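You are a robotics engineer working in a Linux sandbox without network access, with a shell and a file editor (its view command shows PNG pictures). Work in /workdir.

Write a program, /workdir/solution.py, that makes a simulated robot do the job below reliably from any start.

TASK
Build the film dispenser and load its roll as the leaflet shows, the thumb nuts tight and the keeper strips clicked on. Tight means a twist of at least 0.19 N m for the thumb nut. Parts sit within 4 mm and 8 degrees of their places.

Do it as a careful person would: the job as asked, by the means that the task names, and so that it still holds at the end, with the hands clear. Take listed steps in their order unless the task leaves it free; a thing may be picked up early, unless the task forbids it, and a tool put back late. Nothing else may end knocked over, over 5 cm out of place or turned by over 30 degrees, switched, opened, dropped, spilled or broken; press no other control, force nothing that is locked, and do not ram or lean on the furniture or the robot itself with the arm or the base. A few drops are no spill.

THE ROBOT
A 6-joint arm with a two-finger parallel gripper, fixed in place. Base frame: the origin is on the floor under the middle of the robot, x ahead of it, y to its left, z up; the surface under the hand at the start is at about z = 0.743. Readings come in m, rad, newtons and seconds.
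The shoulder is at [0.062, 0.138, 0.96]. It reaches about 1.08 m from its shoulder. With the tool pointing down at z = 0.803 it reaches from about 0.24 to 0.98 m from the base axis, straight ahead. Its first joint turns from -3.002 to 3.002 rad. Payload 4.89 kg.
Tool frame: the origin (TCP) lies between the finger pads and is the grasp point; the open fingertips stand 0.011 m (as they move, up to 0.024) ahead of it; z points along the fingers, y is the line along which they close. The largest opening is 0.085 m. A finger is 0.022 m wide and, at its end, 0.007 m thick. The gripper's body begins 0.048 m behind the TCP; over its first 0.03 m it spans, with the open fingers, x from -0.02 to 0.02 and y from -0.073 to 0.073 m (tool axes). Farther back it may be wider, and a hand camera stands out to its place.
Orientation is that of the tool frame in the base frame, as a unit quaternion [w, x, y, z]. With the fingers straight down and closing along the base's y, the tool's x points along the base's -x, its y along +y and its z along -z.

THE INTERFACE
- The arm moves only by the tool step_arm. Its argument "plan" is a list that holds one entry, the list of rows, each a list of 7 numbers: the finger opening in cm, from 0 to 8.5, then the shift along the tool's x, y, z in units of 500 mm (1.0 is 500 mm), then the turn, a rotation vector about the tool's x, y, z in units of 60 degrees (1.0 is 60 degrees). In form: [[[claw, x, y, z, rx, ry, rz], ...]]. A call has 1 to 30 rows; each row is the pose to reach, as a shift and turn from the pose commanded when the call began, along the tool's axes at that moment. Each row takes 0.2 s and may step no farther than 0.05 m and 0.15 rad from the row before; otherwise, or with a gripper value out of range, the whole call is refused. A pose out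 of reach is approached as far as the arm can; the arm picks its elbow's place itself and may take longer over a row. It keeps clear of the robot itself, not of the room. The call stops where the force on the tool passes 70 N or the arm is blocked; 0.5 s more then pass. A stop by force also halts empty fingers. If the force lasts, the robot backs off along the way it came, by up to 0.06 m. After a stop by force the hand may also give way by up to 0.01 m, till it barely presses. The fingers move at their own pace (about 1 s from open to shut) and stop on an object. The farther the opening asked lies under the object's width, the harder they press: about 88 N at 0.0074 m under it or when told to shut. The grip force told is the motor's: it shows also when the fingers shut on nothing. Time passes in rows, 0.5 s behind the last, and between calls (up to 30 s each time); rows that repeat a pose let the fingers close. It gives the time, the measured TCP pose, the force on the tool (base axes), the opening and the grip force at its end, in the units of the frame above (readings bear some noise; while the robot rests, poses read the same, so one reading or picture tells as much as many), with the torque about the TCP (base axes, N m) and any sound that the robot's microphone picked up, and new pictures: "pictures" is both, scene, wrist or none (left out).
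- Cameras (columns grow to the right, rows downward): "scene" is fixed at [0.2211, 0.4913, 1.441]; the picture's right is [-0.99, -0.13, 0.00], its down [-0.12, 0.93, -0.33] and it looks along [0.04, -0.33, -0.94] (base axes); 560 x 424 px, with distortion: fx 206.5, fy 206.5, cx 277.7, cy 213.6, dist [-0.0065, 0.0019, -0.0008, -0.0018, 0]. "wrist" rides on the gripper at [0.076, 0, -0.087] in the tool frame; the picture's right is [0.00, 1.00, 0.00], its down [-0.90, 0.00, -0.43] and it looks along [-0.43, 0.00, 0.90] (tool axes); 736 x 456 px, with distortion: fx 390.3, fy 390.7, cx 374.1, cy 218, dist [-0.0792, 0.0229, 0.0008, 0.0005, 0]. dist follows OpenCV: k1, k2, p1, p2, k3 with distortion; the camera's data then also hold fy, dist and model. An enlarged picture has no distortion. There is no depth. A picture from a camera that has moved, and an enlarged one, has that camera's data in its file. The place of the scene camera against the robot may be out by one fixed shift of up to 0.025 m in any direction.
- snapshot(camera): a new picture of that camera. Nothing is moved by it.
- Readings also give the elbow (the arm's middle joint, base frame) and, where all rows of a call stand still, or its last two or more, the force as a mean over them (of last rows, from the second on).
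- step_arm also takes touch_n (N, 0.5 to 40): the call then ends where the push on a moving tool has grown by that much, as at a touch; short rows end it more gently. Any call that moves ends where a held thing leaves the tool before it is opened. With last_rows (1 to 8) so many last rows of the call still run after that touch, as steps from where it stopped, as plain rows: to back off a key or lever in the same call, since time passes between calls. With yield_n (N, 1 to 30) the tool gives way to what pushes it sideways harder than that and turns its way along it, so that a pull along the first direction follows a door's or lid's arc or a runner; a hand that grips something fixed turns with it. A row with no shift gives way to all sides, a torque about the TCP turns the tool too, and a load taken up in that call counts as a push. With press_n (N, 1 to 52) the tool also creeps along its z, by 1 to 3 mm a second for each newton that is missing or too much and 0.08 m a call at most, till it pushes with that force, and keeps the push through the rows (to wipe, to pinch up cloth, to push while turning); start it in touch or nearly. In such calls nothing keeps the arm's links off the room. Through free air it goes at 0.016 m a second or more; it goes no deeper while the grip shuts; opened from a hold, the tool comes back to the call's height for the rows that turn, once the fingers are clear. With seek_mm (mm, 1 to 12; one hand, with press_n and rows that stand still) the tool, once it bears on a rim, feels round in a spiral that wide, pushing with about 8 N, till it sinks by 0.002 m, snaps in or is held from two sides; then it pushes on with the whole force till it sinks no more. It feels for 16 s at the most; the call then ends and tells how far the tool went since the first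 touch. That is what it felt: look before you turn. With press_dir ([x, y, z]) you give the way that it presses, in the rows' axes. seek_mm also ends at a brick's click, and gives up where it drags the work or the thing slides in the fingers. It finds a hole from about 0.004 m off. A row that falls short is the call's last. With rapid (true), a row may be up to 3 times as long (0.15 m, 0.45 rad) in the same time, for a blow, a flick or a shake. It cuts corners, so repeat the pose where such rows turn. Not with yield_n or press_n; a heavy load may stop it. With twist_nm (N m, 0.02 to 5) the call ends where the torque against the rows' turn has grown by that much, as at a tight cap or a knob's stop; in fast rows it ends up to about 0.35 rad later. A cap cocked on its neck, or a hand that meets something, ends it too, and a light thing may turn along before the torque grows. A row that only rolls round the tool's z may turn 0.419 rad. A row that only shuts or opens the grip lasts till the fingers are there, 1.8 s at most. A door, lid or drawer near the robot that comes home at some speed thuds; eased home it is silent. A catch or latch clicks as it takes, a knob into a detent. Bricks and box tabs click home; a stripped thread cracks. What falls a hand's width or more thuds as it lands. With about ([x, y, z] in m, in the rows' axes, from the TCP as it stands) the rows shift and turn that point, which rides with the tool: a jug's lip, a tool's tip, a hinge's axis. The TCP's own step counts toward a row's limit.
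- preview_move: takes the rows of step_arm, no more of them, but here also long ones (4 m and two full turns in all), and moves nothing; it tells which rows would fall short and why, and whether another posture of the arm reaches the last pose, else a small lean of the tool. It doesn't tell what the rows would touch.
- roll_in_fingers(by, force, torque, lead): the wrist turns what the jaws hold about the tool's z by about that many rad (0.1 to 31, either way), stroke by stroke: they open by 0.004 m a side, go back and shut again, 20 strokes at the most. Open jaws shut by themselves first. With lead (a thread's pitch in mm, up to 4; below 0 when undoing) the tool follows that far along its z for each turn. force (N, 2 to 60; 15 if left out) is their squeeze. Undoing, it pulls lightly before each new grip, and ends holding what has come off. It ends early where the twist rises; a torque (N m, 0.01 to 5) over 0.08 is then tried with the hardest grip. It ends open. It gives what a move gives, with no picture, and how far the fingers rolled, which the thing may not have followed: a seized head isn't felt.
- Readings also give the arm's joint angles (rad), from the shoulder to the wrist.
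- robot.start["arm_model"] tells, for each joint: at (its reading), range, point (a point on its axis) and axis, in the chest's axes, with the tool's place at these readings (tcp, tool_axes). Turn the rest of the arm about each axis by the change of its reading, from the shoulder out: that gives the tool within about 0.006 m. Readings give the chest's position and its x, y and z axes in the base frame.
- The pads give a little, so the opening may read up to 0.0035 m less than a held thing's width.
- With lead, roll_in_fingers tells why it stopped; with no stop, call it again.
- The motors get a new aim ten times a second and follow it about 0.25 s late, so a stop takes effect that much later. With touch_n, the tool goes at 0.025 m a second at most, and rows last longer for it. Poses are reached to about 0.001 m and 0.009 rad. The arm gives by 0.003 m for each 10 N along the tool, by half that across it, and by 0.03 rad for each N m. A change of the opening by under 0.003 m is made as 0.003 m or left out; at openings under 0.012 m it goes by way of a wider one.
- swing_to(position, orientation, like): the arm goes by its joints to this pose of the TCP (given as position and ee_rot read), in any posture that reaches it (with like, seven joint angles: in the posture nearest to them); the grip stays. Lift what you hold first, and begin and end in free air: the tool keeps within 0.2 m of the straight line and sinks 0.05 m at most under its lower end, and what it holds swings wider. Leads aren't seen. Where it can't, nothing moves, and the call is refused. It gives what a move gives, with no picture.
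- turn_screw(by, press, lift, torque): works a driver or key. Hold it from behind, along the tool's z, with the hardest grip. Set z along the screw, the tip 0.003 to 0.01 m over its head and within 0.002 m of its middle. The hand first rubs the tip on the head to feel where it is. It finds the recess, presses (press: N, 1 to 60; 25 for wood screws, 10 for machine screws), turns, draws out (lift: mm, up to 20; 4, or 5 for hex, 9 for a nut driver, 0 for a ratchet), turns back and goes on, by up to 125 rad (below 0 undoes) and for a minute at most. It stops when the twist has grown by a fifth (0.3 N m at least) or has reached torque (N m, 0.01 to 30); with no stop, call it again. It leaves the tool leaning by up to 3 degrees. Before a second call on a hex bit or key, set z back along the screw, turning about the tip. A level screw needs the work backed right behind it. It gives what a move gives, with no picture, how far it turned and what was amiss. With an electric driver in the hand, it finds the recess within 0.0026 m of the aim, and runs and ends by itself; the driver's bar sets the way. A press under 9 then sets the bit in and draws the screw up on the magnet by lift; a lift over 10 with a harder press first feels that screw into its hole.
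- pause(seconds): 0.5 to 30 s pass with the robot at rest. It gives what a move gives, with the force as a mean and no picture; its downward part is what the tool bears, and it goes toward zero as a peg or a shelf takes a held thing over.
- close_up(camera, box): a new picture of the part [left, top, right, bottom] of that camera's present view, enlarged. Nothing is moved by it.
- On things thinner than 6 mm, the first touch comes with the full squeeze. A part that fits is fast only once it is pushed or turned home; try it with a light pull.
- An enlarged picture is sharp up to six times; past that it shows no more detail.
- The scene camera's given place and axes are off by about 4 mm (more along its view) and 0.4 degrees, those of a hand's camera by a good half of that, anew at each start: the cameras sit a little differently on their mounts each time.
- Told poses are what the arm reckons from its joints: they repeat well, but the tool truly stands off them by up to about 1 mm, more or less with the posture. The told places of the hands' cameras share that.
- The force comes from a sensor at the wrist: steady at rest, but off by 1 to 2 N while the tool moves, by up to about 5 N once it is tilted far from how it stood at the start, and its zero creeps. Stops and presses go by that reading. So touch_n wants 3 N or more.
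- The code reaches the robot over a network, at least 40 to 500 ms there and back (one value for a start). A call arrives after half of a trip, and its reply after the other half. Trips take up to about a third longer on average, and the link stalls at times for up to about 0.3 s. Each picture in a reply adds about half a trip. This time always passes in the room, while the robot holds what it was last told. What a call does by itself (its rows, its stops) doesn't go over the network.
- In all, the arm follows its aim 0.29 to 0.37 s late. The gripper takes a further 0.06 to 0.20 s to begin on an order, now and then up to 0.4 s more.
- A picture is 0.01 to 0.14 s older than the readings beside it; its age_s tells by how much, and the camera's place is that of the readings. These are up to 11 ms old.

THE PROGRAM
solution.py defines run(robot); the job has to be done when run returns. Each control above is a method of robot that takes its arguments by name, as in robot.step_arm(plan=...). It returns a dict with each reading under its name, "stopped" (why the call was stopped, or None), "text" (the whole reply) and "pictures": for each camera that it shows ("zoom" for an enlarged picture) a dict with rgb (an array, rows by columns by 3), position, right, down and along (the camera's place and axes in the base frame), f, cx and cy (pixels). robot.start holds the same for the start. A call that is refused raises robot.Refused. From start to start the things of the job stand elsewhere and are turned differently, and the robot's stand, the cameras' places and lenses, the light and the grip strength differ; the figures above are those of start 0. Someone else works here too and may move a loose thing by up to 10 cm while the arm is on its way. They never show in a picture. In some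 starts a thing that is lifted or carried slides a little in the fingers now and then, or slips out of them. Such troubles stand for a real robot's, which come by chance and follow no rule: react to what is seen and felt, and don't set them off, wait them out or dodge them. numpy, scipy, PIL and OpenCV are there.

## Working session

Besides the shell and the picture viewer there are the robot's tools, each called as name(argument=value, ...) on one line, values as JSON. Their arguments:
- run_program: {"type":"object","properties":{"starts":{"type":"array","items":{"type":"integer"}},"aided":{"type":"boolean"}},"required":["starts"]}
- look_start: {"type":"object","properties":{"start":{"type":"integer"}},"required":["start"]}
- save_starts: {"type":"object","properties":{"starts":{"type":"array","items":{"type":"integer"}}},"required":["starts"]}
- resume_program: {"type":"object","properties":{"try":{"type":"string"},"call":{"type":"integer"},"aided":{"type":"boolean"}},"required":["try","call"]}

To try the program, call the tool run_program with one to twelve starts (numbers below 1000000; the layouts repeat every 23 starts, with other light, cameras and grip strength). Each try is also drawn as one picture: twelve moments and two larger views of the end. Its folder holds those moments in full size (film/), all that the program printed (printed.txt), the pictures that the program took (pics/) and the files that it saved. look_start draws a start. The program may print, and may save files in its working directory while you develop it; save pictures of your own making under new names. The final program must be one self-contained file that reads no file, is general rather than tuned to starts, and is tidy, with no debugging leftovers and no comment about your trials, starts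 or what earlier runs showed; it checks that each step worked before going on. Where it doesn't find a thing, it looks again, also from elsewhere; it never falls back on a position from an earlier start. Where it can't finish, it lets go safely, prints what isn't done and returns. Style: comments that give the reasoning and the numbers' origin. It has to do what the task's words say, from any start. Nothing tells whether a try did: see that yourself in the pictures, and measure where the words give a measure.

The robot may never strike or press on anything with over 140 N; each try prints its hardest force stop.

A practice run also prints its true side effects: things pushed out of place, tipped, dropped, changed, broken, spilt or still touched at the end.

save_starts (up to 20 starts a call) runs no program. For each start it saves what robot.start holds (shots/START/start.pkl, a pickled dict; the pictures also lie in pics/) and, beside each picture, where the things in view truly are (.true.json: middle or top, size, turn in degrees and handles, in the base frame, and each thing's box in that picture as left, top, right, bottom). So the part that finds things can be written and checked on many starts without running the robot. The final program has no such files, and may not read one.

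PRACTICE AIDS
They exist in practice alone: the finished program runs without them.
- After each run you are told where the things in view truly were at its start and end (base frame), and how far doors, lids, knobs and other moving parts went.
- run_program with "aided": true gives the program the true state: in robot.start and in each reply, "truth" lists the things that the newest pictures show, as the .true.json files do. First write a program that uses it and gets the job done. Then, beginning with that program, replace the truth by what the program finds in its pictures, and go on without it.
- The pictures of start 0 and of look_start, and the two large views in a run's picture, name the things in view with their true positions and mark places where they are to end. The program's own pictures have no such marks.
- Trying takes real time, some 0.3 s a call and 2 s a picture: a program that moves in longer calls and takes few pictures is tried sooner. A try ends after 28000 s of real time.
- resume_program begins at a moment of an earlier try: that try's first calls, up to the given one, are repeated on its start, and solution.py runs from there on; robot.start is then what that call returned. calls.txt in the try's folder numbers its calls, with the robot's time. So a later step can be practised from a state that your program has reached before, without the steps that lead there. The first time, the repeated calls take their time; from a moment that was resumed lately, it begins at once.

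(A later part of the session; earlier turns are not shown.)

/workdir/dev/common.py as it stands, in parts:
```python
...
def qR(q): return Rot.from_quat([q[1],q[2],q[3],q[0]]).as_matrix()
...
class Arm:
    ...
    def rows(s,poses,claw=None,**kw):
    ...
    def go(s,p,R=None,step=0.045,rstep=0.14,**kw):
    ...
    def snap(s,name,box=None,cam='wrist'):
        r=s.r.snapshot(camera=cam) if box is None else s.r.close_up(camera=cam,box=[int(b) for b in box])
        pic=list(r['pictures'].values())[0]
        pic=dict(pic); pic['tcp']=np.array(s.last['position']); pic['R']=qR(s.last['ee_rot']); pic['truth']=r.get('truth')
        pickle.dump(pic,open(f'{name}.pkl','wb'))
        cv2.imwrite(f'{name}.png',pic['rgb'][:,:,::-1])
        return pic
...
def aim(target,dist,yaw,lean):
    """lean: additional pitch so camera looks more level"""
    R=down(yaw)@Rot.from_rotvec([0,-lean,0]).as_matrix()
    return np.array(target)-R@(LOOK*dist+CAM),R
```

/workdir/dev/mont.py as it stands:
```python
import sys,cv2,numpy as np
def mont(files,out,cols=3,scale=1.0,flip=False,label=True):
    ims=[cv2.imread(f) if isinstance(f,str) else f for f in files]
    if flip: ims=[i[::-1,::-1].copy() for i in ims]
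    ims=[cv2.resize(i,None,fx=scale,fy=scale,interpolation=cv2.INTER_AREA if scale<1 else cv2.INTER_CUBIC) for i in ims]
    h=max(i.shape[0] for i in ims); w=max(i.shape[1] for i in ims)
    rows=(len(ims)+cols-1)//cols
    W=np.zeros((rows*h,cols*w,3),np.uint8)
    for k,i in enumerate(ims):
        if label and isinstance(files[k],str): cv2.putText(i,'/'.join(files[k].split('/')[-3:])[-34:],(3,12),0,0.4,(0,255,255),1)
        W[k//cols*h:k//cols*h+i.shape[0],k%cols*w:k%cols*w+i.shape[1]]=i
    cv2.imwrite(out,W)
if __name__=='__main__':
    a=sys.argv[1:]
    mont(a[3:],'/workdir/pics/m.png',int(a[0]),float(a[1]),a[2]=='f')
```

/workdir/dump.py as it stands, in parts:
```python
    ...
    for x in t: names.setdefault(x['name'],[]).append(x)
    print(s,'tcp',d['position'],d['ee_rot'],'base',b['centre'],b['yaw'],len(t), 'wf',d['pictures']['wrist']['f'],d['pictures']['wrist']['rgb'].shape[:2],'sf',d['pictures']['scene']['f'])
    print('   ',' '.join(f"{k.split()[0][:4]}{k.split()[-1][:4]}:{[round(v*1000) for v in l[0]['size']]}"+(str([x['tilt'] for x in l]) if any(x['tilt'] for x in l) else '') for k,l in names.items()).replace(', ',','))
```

```bash
mkdir -p /workdir/src; cd /workdir; cat > src/10_geometry.py <<'EOF'
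# --------------------------------------------------------------------------
# Geometry. A pose is a 4 x 4 matrix in the robot's base frame, in metres.
# --------------------------------------------------------------------------

MM = 0.001
DEG = np.pi / 180
UP = np.array([0.0, 0.0, 1.0])


def make_pose(place=(0, 0, 0), axes=None):
    pose = np.eye(4)
    pose[:3, 3] = place
    if axes is not None:
        pose[:3, :3] = axes
    return pose


def shift(x=0.0, y=0.0, z=0.0):
    return make_pose((x, y, z))


def turn(x=0.0, y=0.0, z=0.0):
    return make_pose(axes=cv2.Rodrigues(np.array([x, y, z], float))[0])


def nudge(change):
    """The pose of a change given as three shifts and a rotation vector."""
    return shift(*change[:3]) @ turn(*change[3:6])


def inverse(pose):
    return make_pose(-pose[:3, :3].T @ pose[:3, 3], pose[:3, :3].T)


def apply(pose, points):
    return np.asarray(points, float) @ pose[:3, :3].T + pose[:3, 3]


def rotation_vector(pose):
    return Rotation.from_matrix(pose[:3, :3]).as_rotvec()


def length(vector):
    return np.linalg.norm(vector, axis=-1)


def unit(vector):
    vector = np.asarray(vector, float)
    return vector / (length(vector)[..., None] + 1e-12)


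def wrap(angle, period=2 * np.pi):
    return (angle + period / 2) % period - period / 2


def bearing(vector):
    return np.arctan2(vector[1], vector[0])


def level(angle):
    """The level unit vector with this bearing."""
    return np.array([np.cos(angle), np.sin(angle), 0.0])


def turn_onto(start, goal):
    """The least rotation that takes one direction to another."""
    axis = np.cross(start, goal)
    return turn(*unit(axis) * np.arctan2(length(axis), np.dot(start, goal)))


def turned_about(pose, point, rotation):
    return shift(*point) @ rotation @ shift(*-np.asarray(point)) @ pose


def raised(pose, by):
    return shift(z=by) @ pose


EOF
cat > src/20_shapes.py <<'EOF'
# --------------------------------------------------------------------------
# Shapes. A shape lists the edges that a camera can see and the solids that
# hide other edges.
# --------------------------------------------------------------------------

class Shape:
    def __init__(self):
        self.lines = []      # (from, to)
        self.rings = []      # (centre, axis number, radius)
        self.flanks = []     # (foot, axis number, radius, length): outlines of cylinders
        self.boxes = []      # (low corner, high corner)
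        self.tubes = []      # (foot, axis number, radius, length, bore radius)

    def line(self, *corners):
        self.lines += [(np.array(a, float), np.array(b, float)) for a, b in zip(corners, corners[1:])]

    def ring(self, centre, axis, radius):
        self.rings.append((np.array(centre, float), axis, radius))

    def box(self, low, high):
        self.boxes.append((np.minimum(low, high).astype(float), np.maximum(low, high).astype(float)))

    def tube(self, foot, axis, radius, size, bore=0.0):
        self.tubes.append((np.array(foot, float), axis, radius, size, bore))
        self.flanks.append((np.array(foot, float), axis, radius, size))

    def frame(self, x0, x1, y0, y1, z):
        self.line((x0, y0, z), (x1, y0, z), (x1, y1, z), (x0, y1, z), (x0, y0, z))

    def edge_points(self, eye, spacing):
        """Points along all edges as seen from eye, and the edges' directions there."""
        lines = list(self.lines)
        for foot, axis, radius, size in self.flanks:
            along = np.eye(3)[axis]
            toward = (eye - foot) * (1 - along)
            near = radius / max(length(toward), 1e-9)
            if near < 0.5:
                for side in (-1, 1):
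                    out = near * unit(toward) + side * np.sqrt(1 - near ** 2) * np.cross(along, unit(toward))
                    lines.append((foot + radius * out, foot + radius * out + size * along))
        points, directions = [], []
        for a, b in lines:
            count = max(1, int(length(b - a) / spacing))
            points.append(a + np.outer((np.arange(count) + 0.5) / count, b - a))
            directions.append(np.tile(unit(b - a), (count, 1)))
        for centre, axis, radius in self.rings:
            angles = np.linspace(0, 2 * np.pi, max(10, int(2 * np.pi * radius / spacing)), endpoint=False)
            u, v = np.eye(3)[(axis + 1) % 3], np.eye(3)[(axis + 2) % 3]
            points.append(centre + radius * (np.outer(np.cos(angles), u) + np.outer(np.sin(angles), v)))
            directions.append(np.outer(-np.sin(angles), u) + np.outer(np.cos(angles), v))
        return np.vstack(points), np.vstack(directions)

    def hides(self, points, eye, margin):
        """Which points lie behind the solids, these being swollen by margin."""
        ray = eye - points
        ray[np.abs(ray) < 1e-9] = 1e-9
        hidden = np.zeros(len(points), bool)
        for low, high in self.boxes:
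            a, b = (low - margin - points) / ray, (high + margin - points) / ray
            hidden |= np.maximum(np.minimum(a, b).max(1), 0) < np.minimum(np.maximum(a, b).min(1), 1)
        for foot, axis, radius, size, bore in self.tubes:
            start = points - foot
            a, b = (-margin - start[:, axis]) / ray[:, axis], (size + margin - start[:, axis]) / ray[:, axis]
            p, d = np.delete(start, axis, 1), np.delete(ray, axis, 1)
            nearest = -(p * d).sum(1) / (d * d).sum(1)
            miss = length(p + nearest[:, None] * d)
            outer = np.sqrt(np.maximum((radius + margin) ** 2 - miss ** 2, 0)) / length(d)
            enter = np.maximum(np.maximum(np.minimum(a, b), nearest - outer), 0)
            leave = np.minimum(np.minimum(np.maximum(a, b), nearest + outer), 1)
            through = enter < leave
            if bore > max(margin, 0):
                inner = np.sqrt(np.maximum((bore - margin) ** 2 - miss ** 2, 0)) / length(d)
                through &= (enter < nearest - inner) | (leave > nearest + inner)
            hidden |= through
        return hidden

    def distance(self, points):
        """How far the points are from the nearest solid (0 inside)."""
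        gaps = [length(np.maximum(np.maximum(low - points, points - high), 0)) for low, high in self.boxes]
        for foot, axis, radius, size, bore in self.tubes:
            offset = points - foot
            out = length(np.delete(offset, axis, -1))
            gaps.append(np.hypot(np.maximum(np.maximum(out - radius, bore - out), 0),
                                 np.maximum(np.maximum(-offset[..., axis], offset[..., axis] - size), 0)))
        return np.min(gaps, 0)

    def skin(self, spacing):
        """Points spread over the solids' surfaces."""
        def steps(a, b):
            return np.linspace(a, b, int(np.ceil((b - a) / spacing)) + 1)

        points = []
        for low, high in self.boxes:
            grid = np.stack(np.meshgrid(*map(steps, low, high)), -1).reshape(-1, 3)
            points.append(grid[((grid == low) | (grid == high)).any(1)])
        for foot, axis, radius, size, bore in self.tubes:
            circles = [(radius, at) for at in steps(0, size)]
            circles += [(r, at) for r in steps(bore, radius)[:-1] for at in (0, size)]
            for r, at in circles:
                angles = np.linspace(0, 2 * np.pi, int(2 * np.pi * r / spacing) + 4, endpoint=False)
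                circle = np.column_stack([np.full(len(angles), at), r * np.cos(angles), r * np.sin(angles)])
                points.append(foot + np.roll(circle, axis, 1))
        return np.vstack(points)


class Body:
    """A shape at a pose; scale is the length in metres of one unit of the shape."""

    def __init__(self, kind, pose, scale, shape=None):
        self.kind, self.pose, self.scale = kind, pose, scale
        self.shape = shape or SHAPES[kind]

    @property
    def place(self):
        return self.pose[:3, 3]

    def at(self, pose):
        return Body(self.kind, pose, self.scale, self.shape)

    def to_world(self, points):
        return apply(self.pose, np.asarray(points, float) * self.scale)

    def to_own(self, points):
        return apply(inverse(self.pose), points) / self.scale

    def distance(self, points):
        return self.shape.distance(self.to_own(points)) * self.scale

    def skin(self):
        return self.to_world(skin_of(self.shape))


@functools.lru_cache(maxsize=64)
def skin_of(shape):
    return shape.skin(4.0)


EOF
cat > src/40_camera.py <<'EOF'
# --------------------------------------------------------------------------
# Pictures, and fitting a body's edges to them.
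# --------------------------------------------------------------------------

class Picture:
    """A picture with its camera. mount_error corrects the told camera pose."""

    def __init__(self, data, mount_error=np.eye(4), hand=()):
        self.rgb = np.asarray(data["rgb"])
        axes = np.column_stack([data["right"], data["down"], data["along"]])
        self.told = make_pose(data["position"], Rotation.from_matrix(axes).as_matrix())
        self.pose = self.told @ mount_error
        self.focal = np.array([data["f"], data.get("fy", data["f"])], float)
        self.centre = np.array([data["cx"], data["cy"]], float) - PIXEL_ORIGIN
        self.dist = np.array(data.get("dist", np.zeros(5)), float)
        self.size = np.array(self.rgb.shape[1::-1])
        self.hand = list(hand)
        self._slopes = {}

    @property
    def eye(self):
        return self.pose[:3, 3]

    def to_pixels(self, in_camera):
        depth = np.maximum(in_camera[..., 2], 1e-3)
        # Far outside the picture the distortion polynomial means nothing.
        x, y = np.clip(in_camera[..., 0] / depth, -2, 2), np.clip(in_camera[..., 1] / depth, -2, 2)
        k1, k2, p1, p2, k3 = self.dist
        r2 = x * x + y * y
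        gain = 1 + r2 * (k1 + r2 * (k2 + r2 * k3))
        bent = np.stack([x * gain + 2 * p1 * x * y + p2 * (r2 + 2 * x * x),
                         y * gain + 2 * p2 * x * y + p1 * (r2 + 2 * y * y)], -1)
        return bent * self.focal + self.centre

    def project(self, points):
        return self.to_pixels(apply(inverse(self.pose), points))

    def rays(self, pixels):
        pixels = np.asarray(pixels, float)
        bent = ((pixels - self.centre) / self.focal).reshape(-1, 1, 2)
        flat = cv2.undistortPoints(bent, np.eye(3), self.dist).reshape(pixels.shape)
        return np.concatenate([flat, np.ones_like(flat[..., :1])], -1) @ self.pose[:3, :3].T

    def on_level(self, pixels, height):
        rays = self.rays(pixels)
        return self.eye + rays * (height - self.eye[2]) / np.minimum(rays[..., 2:], -1e-3)

    def contains(self, pixels, border=0):
        return ((pixels >= border) & (pixels <= self.size - 1 - border)).all(-1)

    def shows(self, points, others=(), border=4):
        """Which points are in the picture and not behind the hand or the other bodies."""
        seen = self.contains(self.project(points), border)
        for body in [*self.hand, *others]:
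            if seen.any():
                seen[seen] = ~body.shape.hides(body.to_own(points[seen]), body.to_own(self.eye), 0.8)
        return seen

    def slopes(self, shrink):
        """Colour gradients of the picture, shrunk that many times, and the size of their grain.

        They are taken of the logarithm, so that an edge counts alike in light and in shade."""
        if shrink not in self._slopes:
            image = np.log(self.rgb.astype(np.float32) + 25)
            image = cv2.GaussianBlur(image, (0, 0), 0.7 * shrink)[::shrink, ::shrink]
            across, down = (cv2.Scharr(image, -1, *order, scale=1 / 32) for order in ((1, 0), (0, 1)))
            self._slopes[shrink] = across, down, float(np.median(length(across[::3, ::3])))
        return self._slopes[shrink]


def sample(image, pixels):
    return cv2.remap(image, pixels.astype(np.float32), None, cv2.INTER_LINEAR, borderMode=cv2.BORDER_REPLICATE)


class EdgeProbe:
    """A body's visible edge points in one picture, with the picture's edges beside each.

    offsets (pixels along the normal) and strengths (0 to 1) list the likeliest edges per point;
    rates tells how each point moves along its normal with a small change of the body's pose."""

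    def __init__(self, body, picture, others, shrink, reach):
        self.picture = picture
        eye = body.to_own(picture.eye)
        pixel = max(body.distance(picture.eye), 0.08) / picture.focal[0] / body.scale
        points, directions = body.shape.edge_points(eye, min(5 * pixel * np.sqrt(shrink), 4.0))
        keep = ~body.shape.hides(points, eye, -0.15)
        facing = keep.sum()
        keep[keep] = picture.shows(body.to_world(points[keep]), others, 3 * shrink)
        self.share_seen = keep.sum() / max(facing, 1)
        self.points = points[keep]
        self.pixels = picture.project(body.to_world(self.points))
        tangents = unit(picture.project(body.to_world(self.points + 0.1 * directions[keep])) - self.pixels)
        self.normals = tangents[:, ::-1] * (1, -1)
        moved = [picture.project(body.at(body.pose @ nudge(1e-5 * change)).to_world(self.points))
                 for change in np.eye(6)]
        self.rates = np.column_stack([((m - self.pixels) * self.normals).sum(1) / 1e-5 for m in moved])
        self.offsets = self.strengths = np.zeros((0, 6))
        if keep.any():
            self._find_edges(tangents, shrink, reach)

    def _find_edges(self, tangents, shrink, reach):
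        across, down, grain = self.picture.slopes(shrink)
        line = self.pixels[:, None] / shrink + np.arange(-reach, reach + 1)[:, None] * self.normals[:, None]
        gx, gy = (np.mean([sample(slope, line + side * tangents[:, None]) for side in (-1.5, 0, 1.5)], 0)
                  for slope in (across, down))
        nx, ny = self.normals[:, 0, None, None], self.normals[:, 1, None, None]
        steep, askew = length(gx * nx + gy * ny), length(gx * ny - gy * nx)
        before, peak, after = steep[:, :-2], steep[:, 1:-1], steep[:, 2:]
        clear = np.maximum(peak - 2 * askew[:, 1:-1] - grain, 0)
        strength = clear / (clear + 0.02) * ((peak > before) & (peak >= after))
        offset = np.arange(1 - reach, reach) + 0.5 * (after - before) / np.maximum(2 * peak - before - after, 1e-6)
        best = np.argsort(-strength, 1)[:, :6]
        self.strengths = np.take_along_axis(strength, best, 1)
        self.offsets = np.take_along_axis(offset, best, 1) * shrink * (self.strengths > 0)

    def matches(self, within):
        """The points that have an edge within so many pixels, and that edge's offset."""
        near = self.strengths * (np.abs(self.offsets) < within)
        best = near.argmax(1)[:, None]
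        return np.take_along_axis(near, best, 1)[:, 0] > 0.2, np.take_along_axis(self.offsets, best, 1)[:, 0]


class Fit:
    """The pose near body.pose at which the body's edges lie best on those of the pictures.

    spread gives the doubt about that pose along and about the body's own axes (m, rad; 0 holds
    it fixed). Many trial poses are weighed on shrunk pictures, so that a neighbouring edge
    can't trap the search, and the best is refined on ever finer ones. support is the share of
    the visible edge points that end on an edge."""

    def __init__(self, body, pictures, spread, others=()):
        spread = np.asarray(spread, float)
        first = [EdgeProbe(body, picture, others, 1, 4) for picture in pictures]
        doubt = [np.percentile(length(p.rates * spread), 80) if len(p.points) else 1.0 for p in first]
        # The search covers 2.5 times the doubt in at most 24 pixels of the shrunk picture.
        shrinks = 2 ** np.clip(np.ceil(np.log2(np.maximum(doubt, 0.1) * 2.5 / 24)), 0, 3).astype(int)
        self.body, total, reach = body, np.zeros(6), int(np.clip(max(doubt / shrinks) * 2.5, 6, 24))
        for stage in range(int(np.log2(shrinks.max())) + 3):
            probes = [EdgeProbe(self.body, p, others, s, reach) for p, s in zip(pictures, shrinks)]
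            if sum(len(probe.points) for probe in probes) < 8:
                break
            total += self._best_step(probes, shrinks, spread, total, reach, search=stage == 0)
            self.body = body.at(body.pose @ nudge(total * spread))
            shrinks, reach = np.maximum(shrinks // (2 if stage else 1), 1), 6
        self.probes = [EdgeProbe(self.body, picture, others, 1, 6) for picture in pictures]
        # Edges are rounded by some tenths of a millimetre, which shows in enlarged pictures.
        slack = [max(1.2, 0.35 * MM * p.focal[0] / length(p.eye - self.body.place)) for p in pictures]
        found = np.concatenate([probe.matches(within)[0] for probe, within in zip(self.probes, slack)])
        self.support = found.mean() if len(found) >= 8 else 0.0
        self.share_seen = max(probe.share_seen for probe in self.probes)
        self.change = total * spread

    @staticmethod
    def _best_step(probes, shrinks, spread, so_far, reach, search):
        """The change of pose, in units of spread, that the probes' edges favour."""
        rates = np.vstack([p.rates / s for p, s in zip(probes, shrinks)]) * spread
        offsets = np.vstack([p.offsets / s for p, s in zip(probes, shrinks)]).astype(np.float32)
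        strengths = np.vstack([p.strengths for p in probes]).astype(np.float32)
        if search:
            thin = slice(None, None, len(rates) // 300 + 1)
            rates, offsets, strengths = rates[thin], offsets[thin], strengths[thin]
        # Neighbouring points err alike, so all of them count as 60 independent ones at most.
        weight, no_edge = min(1.0, 60 / len(rates)), 0.15

        def weigh(steps, blur):
            miss = offsets - (steps @ rates.T).astype(np.float32)[..., None]
            pull = strengths * np.exp(-0.5 * (miss / np.float32(blur)) ** 2)
            likelihood = pull.sum(-1) + no_edge
            merit = weight * np.log(pull.max(-1) + no_edge).sum(-1) - 0.5 * ((steps + so_far) ** 2).sum(-1)
            return merit, pull / likelihood[..., None]

        steps, blurs = np.zeros((1, 6)), [2.0, 1.5, 1.0, 1.0, 0.8, 0.8]
        if search:
            trials = np.random.default_rng(0).normal(size=(1200, 6)) * (spread > 0)
            blurs = np.geomspace(max(reach / 7, 1.5), 0.9, 8)
            steps = np.vstack([steps, trials[np.argsort(-weigh(trials, blurs[0])[0])[:40]]])
        for blur in blurs:
            share = weigh(steps, blur)[1] * weight / blur ** 2
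            stiffness = (rates.T * share.sum(-1)[:, None]) @ rates + np.eye(6)
            steps = np.linalg.solve(stiffness, ((share * offsets).sum(-1) @ rates - so_far)[..., None])[..., 0]
        return steps[weigh(steps, blurs[-1])[0].argmax()]


EOF
cat > dev/lib.py <<'EOF'
import functools,cv2,numpy as np,pickle,glob,sys,time
from scipy.spatial.transform import Rotation
from scipy.optimize import least_squares
sys.path.insert(0,'/workdir/dev')
from mont import mont
np.set_printoptions(suppress=True,precision=3,linewidth=200)
PIXEL_ORIGIN=0.5
for f in ['10_geometry','20_shapes','40_camera']:
    exec(compile(open(f'/workdir/src/{f}.py').read(),f,'exec'))
def overlay(probes,pic=None,k=1):
    pic=pic or probes[0].picture
    im=cv2.resize(pic.rgb[:,:,::-1],None,fx=k,fy=k,interpolation=cv2.INTER_CUBIC)
    for p in probes:
        ok,off=p.matches(1.5)
        for q,o in zip(p.pixels,ok): cv2.circle(im,tuple(int(round(v*16)) for v in (q+.5)*k-.5),14,(0,255,0) if o else (0,0,255),-1,cv2.LINE_AA,4)
    return im
load=lambda f:pickle.load(open(f,'rb'))
EOF
python3 - <<'EOF'
exec(open('/workdir/dev/lib.py').read())
# pixel convention: warp full picture into zoom
for r,n in (('007','cheek_top'),('007','socket'),('008','nut_top'),('008','dish'),('008','rack'),('007','post')):
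  f=load(f'/workdir/runs/{r}_start0/{n}_f.pkl'); z=load(f'/workdir/runs/{r}_start0/{n}.pkl')
  for PIXEL_ORIGIN in (0,0.5):
    F,Z=Picture(f),Picture(z); Z.pose=F.pose
    g=np.stack(np.meshgrid(np.arange(Z.size[0]),np.arange(Z.size[1])),-1).astype(float)
    px=F.project(Z.eye+Z.rays(g))
    w=cv2.remap(F.rgb,px.astype(np.float32),None,cv2.INTER_CUBIC).astype(np.float32)[...,2]
    m=Z.focal[0]/F.focal[0]
    zz=cv2.GaussianBlur(Z.rgb.astype(np.float32)[...,2],(0,0),0.7*m)
    W=np.eye(2,3,dtype=np.float32); cc,W=cv2.findTransformECC(zz,w,W,cv2.MOTION_AFFINE)
    print(n,PIXEL_ORIGIN,round(m,2),Z.size,(W@[*Z.size/2,1]-Z.size/2)/m,W[:,:2].ravel().round(4).tolist())
EOF
```

```text
cheek_top 0 2.76 [736 454] [-0.336 -0.158] [0.9987000226974487, 0.002099999925121665, 0.0003000000142492354, 1.0013999938964844]
cheek_top 0.5 2.76 [736 454] [-0.012  0.159] [0.9986000061035156, 0.002099999925121665, 0.0003000000142492354, 1.0013999938964844]
socket 0 5.81 [736 454] [-0.699 -0.182] [0.9991000294685364, -0.006899999920278788, -0.00419999985024333, 0.9973999857902527]
socket 0.5 5.81 [736 454] [-0.29   0.219] [0.9991999864578247, -0.006300000008195639, -0.004399999976158142, 0.9980999827384949]
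nut_top 0 5.81 [736 454] [-0.188 -0.482] [1.0154000520706177, 0.006500000134110451, -0.0024999999441206455, 1.0153000354766846]
nut_top 0.5 5.81 [736 454] [ 0.201 -0.097] [1.0153000354766846, 0.006200000178068876, -0.0034000000450760126, 1.0148999691009521]
dish 0 2.88 [736 454] [-0.054 -0.173] [1.0029000043869019, 0.0027000000700354576, 9.999999747378752e-05, 1.0032000541687012]
dish 0.5 2.88 [736 454] [0.218 0.117] [1.0038000345230103, 0.0032999999821186066, -0.0005000000237487257, 1.0026999711990356]
rack 0 1.28 [736 454] [-0.239  0.105] [1.000100016593933, 0.0010000000474974513, -9.999999747378752e-05, 1.000499963760376]
rack 0.5 1.28 [736 454] [-0.111  0.228] [1.000100016593933, 0.0010999999940395355, -9.999999747378752e-05, 1.000499963760376]
post 0 4.49 [736 454] [-0.271 -0.261] [0.9987000226974487, 0.0010999999940395355, 0.0019000000320374966, 0.9900000095367432]
post 0.5 4.49 [736 454] [0.114 0.108] [0.9991000294685364, 0.0005000000237487257, 0.002300000051036477, 0.9902999997138977]
```

```bash
cd /workdir; cat > src/30_parts.py <<'EOF'
# --------------------------------------------------------------------------
# The kit. Its parts keep their proportions, so the figures below, measured in
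# close-ups, are millimetres for a base 300 mm long; the program measures the
# base and scales them. Each part's origin is in the middle of its underside,
# z up, but a rod (roller, bar, roll) has it in its centre. Long parts lie along x.
# --------------------------------------------------------------------------

# y points to the rear, where the cheeks stand.
BASE = SimpleNamespace(half_length=150.0, half_width=104.1, top=10.0, stud_x=126.0, stud_row=38.5,
                       stud_radius=3.0, stud_top=30.0, socket_y=-67.0, socket_radius=13.5,
                       socket_bore=8.6, socket_top=21.0)
# The wall stands on the foot's edge at -y; the slots' figures are (place, floor).
CHEEK = SimpleNamespace(half_length=61.85, half_width=30.0, foot=4.0, wall=8.0, top=43.0, hole_x=31.7,
                        hole_y=14.0, hole_radius=3.6, roller_slot=19.7, roller_floor=19.0,
                        bar_slot=51.0, bar_floor=25.0, half_slot=4.4, chamfer=2.0)
NUT = SimpleNamespace(radius=11.9, top=16.8, collar_radius=7.5, collar=4.8, bore=3.2)
ROLLER = SimpleNamespace(radius=11.05, half_body=80.5, chamfer=1.0, pin_radius=4.0, half_length=91.0)
BAR = SimpleNamespace(radius=6.0, half_body=80.5, chamfer=1.0, pin_radius=4.0, half_length=91.0)
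# The film roll's "pins" are the ends of its card core.
ROLL = SimpleNamespace(radius=21.0, half_body=74.0, chamfer=0.3, pin_radius=18.0, half_length=76.0)
KEEPER = SimpleNamespace(half_length=65.2, half_width=6.5, top=12.1, skirt=5.0)
POST = SimpleNamespace(radius=8.4, shoulder=29.7, pin_radius=4.6, top=35.7)
DISH = SimpleNamespace(radius=35.6, inner=33.0, top=22.5, floor=4.0, hole=5.0)
RODS = {"roller": ROLLER, "bar": BAR, "roll": ROLL}


def stud_places():
    """The studs' feet on the base: rear left, rear right, front left, front right."""
    return [np.array([side * BASE.stud_x, BASE.stud_row + row * CHEEK.hole_x, BASE.top])
            for row in (1, -1) for side in (-1, 1)]


def base_shape():
    shape, x, y = Shape(), BASE.half_length, BASE.half_width
    shape.box((-x, -y, 0), (x, y, BASE.top))
    shape.frame(-x, x, -y, y, BASE.top)
    shape.frame(-x, x, -y, y, 0)
    for foot in stud_places():
        shape.tube(foot, 2, BASE.stud_radius, BASE.stud_top - BASE.top - 1)
        shape.ring((*foot[:2], BASE.stud_top), 2, BASE.stud_radius - 1)
    shape.tube((0, BASE.socket_y, BASE.top), 2, BASE.socket_radius, BASE.socket_top - BASE.top, BASE.socket_bore)
    shape.ring((0, BASE.socket_y, BASE.socket_top), 2, BASE.socket_radius)
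    return shape


def cheek_shape():
    shape, c = Shape(), CHEEK
    x, y, face = c.half_length, c.half_width, c.wall - c.half_width
    shape.box((-x, -y, 0), (x, y, c.foot))
    shape.frame(-x, x, face, y, c.foot)
    shape.frame(-x, x, -y, y, 0)
    slots = [(-c.bar_slot, c.bar_floor), (-c.roller_slot, c.roller_floor),
             (c.roller_slot, c.roller_floor), (c.bar_slot, c.bar_floor)]
    outline, left = [(-x, c.foot)], -x
    for middle, floor in [*slots, (x + c.half_slot, c.foot)]:
        right = middle - c.half_slot
        shape.box((left, -y, 0), (right, face, c.top - c.chamfer))
        shape.box((left + c.chamfer, -y, 0), (right - c.chamfer, face, c.top))
        outline += [(left, c.top - c.chamfer), (left + c.chamfer, c.top), (right - c.chamfer, c.top),
                    (right, c.top - c.chamfer), (right, floor)]
        left = middle + c.half_slot
        if left < x:
            shape.box((right - 1, -y, 0), (left + 1, face, floor))
            outline.append((left, floor))
    for side in (-y, face):
        shape.line(*[(along, side, up) for along, up in outline])
    for side in (-1, 1):
        shape.ring((side * c.hole_x, c.hole_y, c.foot), 2, c.hole_radius)
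    return shape


def nut_shape():
    shape = Shape()
    shape.tube((0, 0, NUT.collar), 2, NUT.radius, NUT.top - NUT.collar, NUT.bore)
    shape.tube((0, 0, 0), 2, NUT.collar_radius, NUT.collar, NUT.bore)
    for height, radius in ((NUT.top, NUT.radius), (NUT.top, NUT.bore), (NUT.collar, NUT.radius),
                           (0, NUT.collar_radius), (0, NUT.bore)):
        shape.ring((0, 0, height), 2, radius)
    return shape


def rod_shape(rod):
    shape, straight = Shape(), rod.half_body - rod.chamfer
    shape.tube((-straight, 0, 0), 0, rod.radius, 2 * straight)
    for side in (-1, 1):
        shape.tube((min(side * rod.half_body, side * rod.half_length), 0, 0), 0, rod.pin_radius,
                   rod.half_length - rod.half_body)
        shape.ring((side * straight, 0, 0), 0, rod.radius)
        shape.ring((side * rod.half_length, 0, 0), 0, rod.pin_radius)
    return shape


def keeper_shape():
    shape, x, y = Shape(), KEEPER.half_length, KEEPER.half_width
    shape.box((-x, -y, 0), (x, y, KEEPER.top))
    for height in (0, KEEPER.top):
        shape.frame(-x, x, -y, y, height)
    for corner in ((x, y), (x, -y), (-x, y), (-x, -y)):
        shape.line((*corner, 0), (*corner, KEEPER.top))
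    return shape


def post_shape():
    shape = Shape()
    shape.tube((0, 0, 0), 2, POST.radius, POST.shoulder)
    shape.tube((0, 0, POST.shoulder), 2, POST.pin_radius, POST.top - POST.shoulder - 1.5)
    for height, radius in ((0, POST.radius), (POST.shoulder, POST.radius), (POST.top, POST.pin_radius - 1.2)):
        shape.ring((0, 0, height), 2, radius)
    return shape


def dish_shape():
    shape = Shape()
    shape.tube((0, 0, 0), 2, DISH.radius, DISH.top, DISH.inner)
    shape.tubes.append((np.zeros(3), 2, DISH.radius, DISH.floor, DISH.hole))
    for height, radius in ((0, DISH.radius), (DISH.top, DISH.radius), (DISH.top, DISH.inner),
                           (DISH.floor, DISH.inner), (DISH.floor, DISH.hole), (0, DISH.hole)):
        shape.ring((0, 0, height), 2, radius)
    return shape


def kit_shapes():
    return {"base": base_shape(), "cheek": cheek_shape(), "nut": nut_shape(), "keeper": keeper_shape(),
            "post": post_shape(), "dish": dish_shape(), **{kind: rod_shape(rod) for kind, rod in RODS.items()}}


SHAPES = kit_shapes()


def fingertip(opening):
    """How far the fingertips stand ahead of the TCP.

    The fingers swing on 57.5 mm links, from 11 mm ahead when open to 24 mm when shut."""
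    return np.sqrt(0.0575 ** 2 - (opening / 2 - 0.0055) ** 2) - 0.033


@functools.lru_cache(maxsize=None)
def hand_shape(opening_mm):
    """The hand in the tool frame, in millimetres: pads, fingers, links, body and both cameras."""
    shape, pad, tip = Shape(), opening_mm / 2, fingertip(opening_mm * MM) / MM
    for side in (-1, 1):
        shape.box((-11, side * pad, tip - 38), (11, side * (pad + 7.5), tip))
        shape.box((-8, side * pad, tip - 38), (8, side * (pad + 11), tip - 4))
        shape.box((-8, side * pad, tip - 38), (8, side * (pad + 14), tip - 9))
        shape.box((-14, side * (pad + 1), tip - 55), (14, side * (pad + 22), tip - 34))
        shape.box((-20, side * (pad + 1), -75), (20, side * (pad + 33), tip - 41))
    shape.box((-20, -62, -110), (20, 62, -48))
    shape.tube((0, 0, -300), 2, 45, 235)
    shape.box((0, -20, -125), (102, 20, -80))
    shape.box((-90, -22, -135), (0, 22, -80))
    return shape


EOF
sed -i "s/'20_shapes','40_camera'/'20_shapes','30_parts','40_camera'/" dev/lib.py
cat >> dev/lib.py <<'EOF'
MOUNT=make_pose([0.0770,-0.0003,-0.0862],np.column_stack([[0,1,0],[-0.9027,0,-0.4302],[-0.4302,0,0.9027]]))
def finger_shape(w):
    s=Shape(); s.boxes=hand_shape(w).boxes[:10]; return s
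def wpic(f,C=np.eye(4),w=85):
    d=load(f); p=Picture(d,C); p.hand=[Body('hand',p.told@inverse(MOUNT),MM,finger_shape(w))]; p.data=d; return p
EOF
cat > dev/cal1.py <<'EOF'
exec(open('/workdir/dev/lib.py').read())
import json
SC={0: 0.9957,6:1.1343}
for st in (0,6):
    b=[x for x in json.load(open(f'/workdir/shots/{st}/pics/000_scene.true.json'))['things'] if x['name']=='dispenser base'][0]
    base=Body('base',shift(*b['centre'][:2],b['foot_top_z'][0])@turn(z=b['yaw']*DEG),SC[st]*MM)
    for suffix in ('','z'):
      C=np.eye(4)
      for rnd in range(2):
        pics=[wpic(f'/workdir/runs/010_start{st}/b{k}{suffix}.pkl',C) for k in range(10)]
        t=time.time()
        fits=[Fit(base,[p],np.array([.003,.003,.003,.005,.005,.01])/(1+4*rnd)) for p in pics]
        print(time.time()-t,np.array([f.support for f in fits]))
        M=[]
        for f in fits:
            p=f.probes[0]; ok,off=p.matches(1.5); M.append((p.picture,p.points[ok],p.pixels[ok]+off[ok,None]*p.normals[ok],p.normals[ok]))
        def res(x):
            B=Body('base',base.pose@nudge(x[:6]),base.scale*(1+x[6])); Cn=C@nudge(x[7:13])
            return np.concatenate([((pic.to_pixels(apply(inverse(pic.told@Cn),B.to_world(P)))-px)*n).sum(1) for pic,P,px,n in M])
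        r=least_squares(res,np.zeros(13),x_scale=1e-3,loss='soft_l1',f_scale=0.5)
        base=Body('base',base.pose@nudge(r.x[:6]),base.scale*(1+r.x[6])); C=C@nudge(r.x[7:13])
        print('rms',r.fun.std(),'scale',base.scale*1000,'place',base.place*1000,'rot',rotation_vector(base.pose)/DEG,'C(tool)',MOUNT[:3,:3]@C[:3,3]*1000,rotation_vector(C)/DEG)
      for f in fits: print('   ',f.change*1000)
    if st==0: mont([overlay(f.probes) for f in fits[:9]],'/workdir/pics/m.png',3,0.9)
EOF
python3 dev/cal1.py
```

```text
Traceback (most recent call last):
  File "/workdir/dev/cal1.py", line 1, in <module>
    exec(open('/workdir/dev/lib.py').read())
    ~~~~^^^^^^^^^^^^^^^^^^^^^^^^^^^^^^^^^^^^
  File "<string>", line 9, in <module>
  File "30_parts", line 9, in <module>
    for rnd in range(2):
     ^^^^^^^^^^^^^^^
NameError: name 'SimpleNamespace' is not defined
```

View /workdir/pics/m.png

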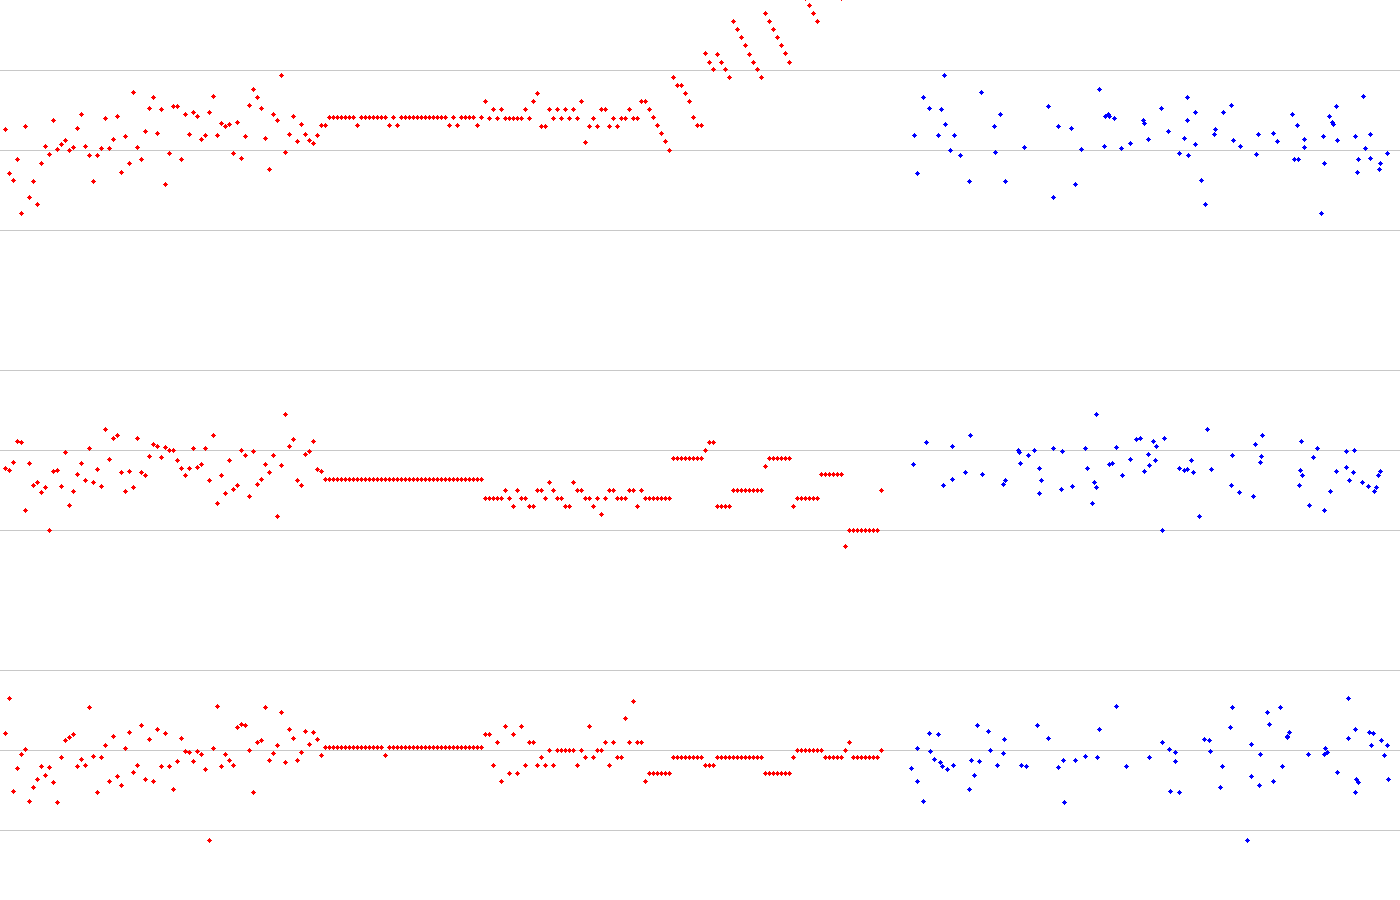

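```bash
cd /workdir; sed -i '1a from types import SimpleNamespace' dev/lib.py; sed -i "s#compile(open(f'/workdir/src/{f}.py').read(),f,#compile(open(f'/workdir/src/{f}.py').read(),f'/workdir/src/{f}.py',#" dev/lib.py; sed -i 's/fits\[:9\]\],\(.*\),3,0.9/fits[:3]+fits[5:6]],\1,2,1/' dev/cal1.py; python3 dev/cal1.py | grep -v '^   '
```

```text
0.5448424816131592 [0.829 0.821 0.856 0.755 0.817 0.831 0.83  0.838 0.838 0.787]
rms 0.4245239509996502 scale 0.9940952598053903 place [573.31  339.076 742.996] rot [  0.078  -0.025 -46.77 ] C(tool) [-4.872  2.166  6.135] [ 0.317 -0.084 -0.017]
0.5739383697509766 [0.83  0.841 0.856 0.758 0.806 0.812 0.821 0.835 0.835 0.785]
rms 0.40986740462423293 scale 0.9942283021901409 place [573.317 339.079 742.99 ] rot [  0.077  -0.021 -46.773] C(tool) [-4.868  2.184  6.109] [ 0.317 -0.087 -0.017]
0.5789661407470703 [0.806 0.798 0.818 0.822 0.79  0.86  0.807 0.872 0.873 0.709]
rms 0.4438167387274732 scale 0.9929146993660073 place [573.267 339.068 742.856] rot [  0.121  -0.033 -46.761] C(tool) [-4.966  1.9    6.558] [ 0.275 -0.048 -0.014]
0.5407283306121826 [0.791 0.826 0.824 0.831 0.779 0.845 0.796 0.855 0.852 0.719]
rms 0.4048001004134742 scale 0.9930537907743996 place [573.283 339.068 742.852] rot [  0.116  -0.028 -46.753] C(tool) [-4.935  1.879  6.53 ] [ 0.273 -0.044 -0.017]
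0.5309398174285889 [0.779 0.803 0.829 0.76  0.799 0.834 0.814 0.832 0.812 0.77 ]
rms 0.47613143879879205 scale 1.1335842903535536 place [584.411 417.57  732.814] rot [  0.007  -0.024 -44.528] C(tool) [-1.84   0.627 -1.172] [ 0.203  0.11  -0.148]
0.48093700408935547 [0.811 0.788 0.838 0.774 0.797 0.817 0.793 0.789 0.779 0.762]
rms 0.4158709699652007 scale 1.1334922430353451 place [584.423 417.592 732.79 ] rot [ -0.009  -0.023 -44.522] C(tool) [-1.9    0.572 -1.137] [ 0.211  0.117 -0.144]
0.5470571517944336 [0.775 0.754 0.806 0.806 0.782 0.851 0.767 0.862 0.833 0.835]
rms 0.5500897355256794 scale 1.132255628741425 place [584.323 417.613 732.755] rot [  0.026  -0.076 -44.554] C(tool) [-2.045  0.794 -0.821] [ 0.175  0.078 -0.105]
0.4902822971343994 [0.814 0.769 0.812 0.804 0.787 0.815 0.759 0.85  0.83  0.789]
rms 0.3994121455698891 scale 1.1312931825724277 place [584.322 417.644 732.773] rot [  0.007  -0.084 -44.548] C(tool) [-2.213  0.65  -0.61 ] [ 0.188  0.1   -0.108]
```

View /workdir/pics/m.png

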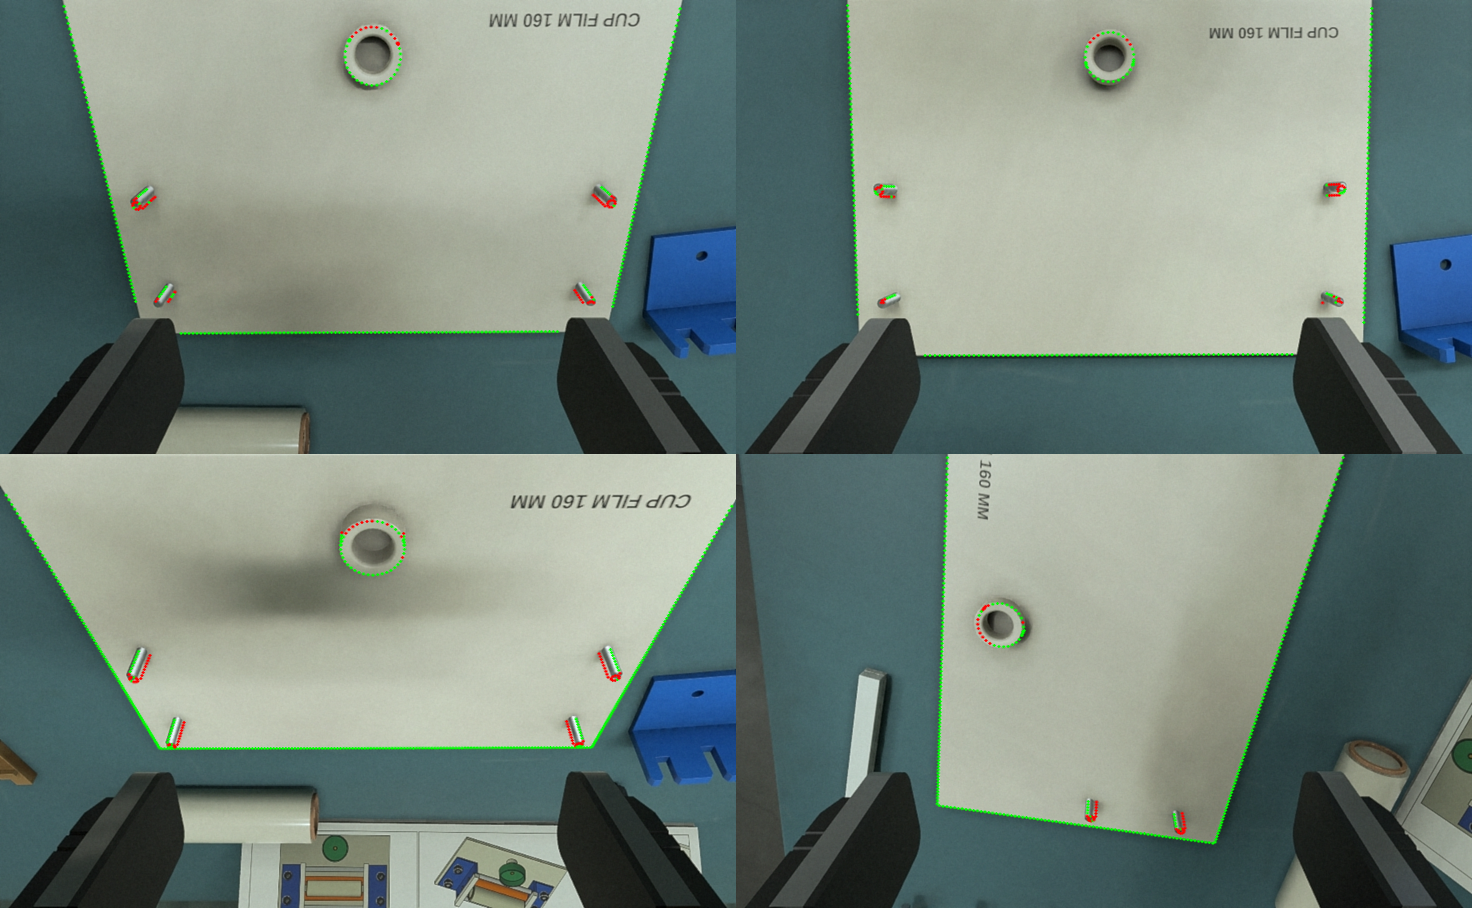

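```bash
cd /workdir; cat dev/common.py > solution.py; cat >> solution.py <<'EOF'
def run(robot):
    a=Arm(robot)
    T=robot.start['truth']
    get=lambda n:[t for t in T if t['name']==n]
    def look(name,c,yaw,dist,lean,half):
        p,R=aim(c,dist,np.radians(yaw),np.radians(lean))
        p=p-R[:,0]*0.01
        r=a.go(p,R); r=a.rows([(a.p,a.R)])
        if np.linalg.norm(np.array(r['position'])-p)>0.002: print(name,np.round(np.array(r['position'])-p,4),r['joint angles']); a.p=np.array(r['position']); a.R=qR(r['ee_rot'])
        u,v=374-4,218-17-14; w=half/dist*390
        a.snap(name,np.clip([u-w*1.6,v-w,u+w*1.6,v+w],0,[736,456,736,456]))
    def around(name,c,half,y0=43,views=((0,0),(0,30),(60,10),(0,-20),(-60,10),(-120,0),(-50,-10),(120,0)),dist=0.2):
        for k,(yaw,lean) in enumerate(views): look(f'{name}{k}',c,y0+yaw,dist,lean,half)
        a.go(a.p+[0,0,0.03],down(np.radians(y0)))
    b=get('dispenser base')[0]
    bc=np.array(b['centre']); ex=np.array([np.cos(np.radians(-46.8)),np.sin(np.radians(-46.8)),0]); ey=np.cross([0,0,1],ex)
    around('studR',bc+ex*0.125+ey*0.045,0.05)
    around('studL',bc-ex*0.125+ey*0.045,0.05)
    around('socket',bc-ey*0.075,0.035)
    around('cheek',get('side cheek')[0]['centre'],0.055,50)
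    around('post',get('dish post')[0]['centre'],0.025,50,views=((0,0),(0,30),(60,10),(-60,10),(-120,0)))
    around('nut',get('thumb nut')[0]['centre'],0.022,60)
    around('keeper',get('keeper strip')[0]['centre'],0.055,60)
    around('dish',get('cup dish')[0]['centre'],0.045,views=((0,0),(0,20),(60,10),(0,-20),(-60,10),(-120,0)))
    around('roller',get('cradle roller')[0]['centre'],0.07,views=((0,0),(0,30),(25,0),(0,-15),(-25,0),(-90,0),(-170,0)),dist=0.24)
    around('bar',get('guide bar')[0]['centre'],0.07,views=((0,0),(0,30),(25,0),(0,-15),(-25,0),(-90,0),(-170,0)),dist=0.24)
    around('roll',get('narrow film roll')[0]['centre'],0.07,views=((0,0),(0,30),(25,10),(-25,10),(-45,30)),dist=0.24)
EOF
```

```text
(no output)
```

run_program(starts=[0], aided=true)

```text
start 0: the program ran to its end; ended at 380 s after 245 calls; force stops 0; side effects: none; picture: runs/013_start0/film.png
truly, at the start (base frame, m): dispenser base middle [0.573, 0.339, 0.758], turned -47.0 degrees; side cheek middle [0.459, 0.551, 0.764], turned -130.0 degrees; side cheek middle [0.445, 0.708, 0.764], turned -57.0 degrees; cradle roller middle [0.792, 0.083, 0.764], turned -45.0 degrees; guide bar middle [0.717, 0.007, 0.759], turned -45.0 degrees; cradle roller middle [0.835, 0.127, 0.764], turned -45.0 degrees; guide bar middle [0.752, 0.043, 0.759], turned -45.0 degrees; narrow film roll middle [0.793, 0.375, 0.764], turned -48.0 degrees; dish post middle [0.388, 0.749, 0.761], turned 160.0 degrees; cup dish middle [0.319, 0.371, 0.754], turned -36.0 degrees; thumb nut middle [0.28, 0.695, 0.751], turned -57.0 degrees; thumb nut middle [0.284, 0.456, 0.751], turned 172.0 degrees; thumb nut middle [0.573, 0.597, 0.751], turned 11.0 degrees; thumb nut middle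 [0.217, 0.521, 0.751], turned 29.0 degrees; keeper strip middle [0.314, 0.571, 0.749], turned 132.0 degrees; keeper strip middle [0.538, 0.147, 0.749], turned 35.0 degrees
truly, at the end (base frame, m): dispenser base middle [0.573, 0.339, 0.758], turned -47.0 degrees; side cheek middle [0.459, 0.551, 0.764], turned -130.0 degrees; side cheek middle [0.445, 0.708, 0.764], turned -57.0 degrees; cradle roller middle [0.792, 0.083, 0.764], turned -45.0 degrees; guide bar middle [0.717, 0.007, 0.759], turned -45.0 degrees; cradle roller middle [0.835, 0.127, 0.764], turned -45.0 degrees; guide bar middle [0.752, 0.043, 0.759], turned -45.0 degrees; narrow film roll middle [0.793, 0.375, 0.764], turned -48.0 degrees; dish post middle [0.388, 0.749, 0.761], turned 160.0 degrees; cup dish middle [0.319, 0.371, 0.754], turned -36.0 degrees; thumb nut middle [0.28, 0.695, 0.751], turned -57.0 degrees; thumb nut middle [0.284, 0.456, 0.751], turned 172.0 degrees; thumb nut middle [0.573, 0.597, 0.751], turned 11.0 degrees; thumb nut middle [0.217, 0.521, 0.751], turned 29.0 degrees; keeper strip middle [0.314, 0.571, 0.749], turned 132.0 degrees; keeper strip middle [0.538, 0.147, 0.749], turned 35.0 degrees
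```

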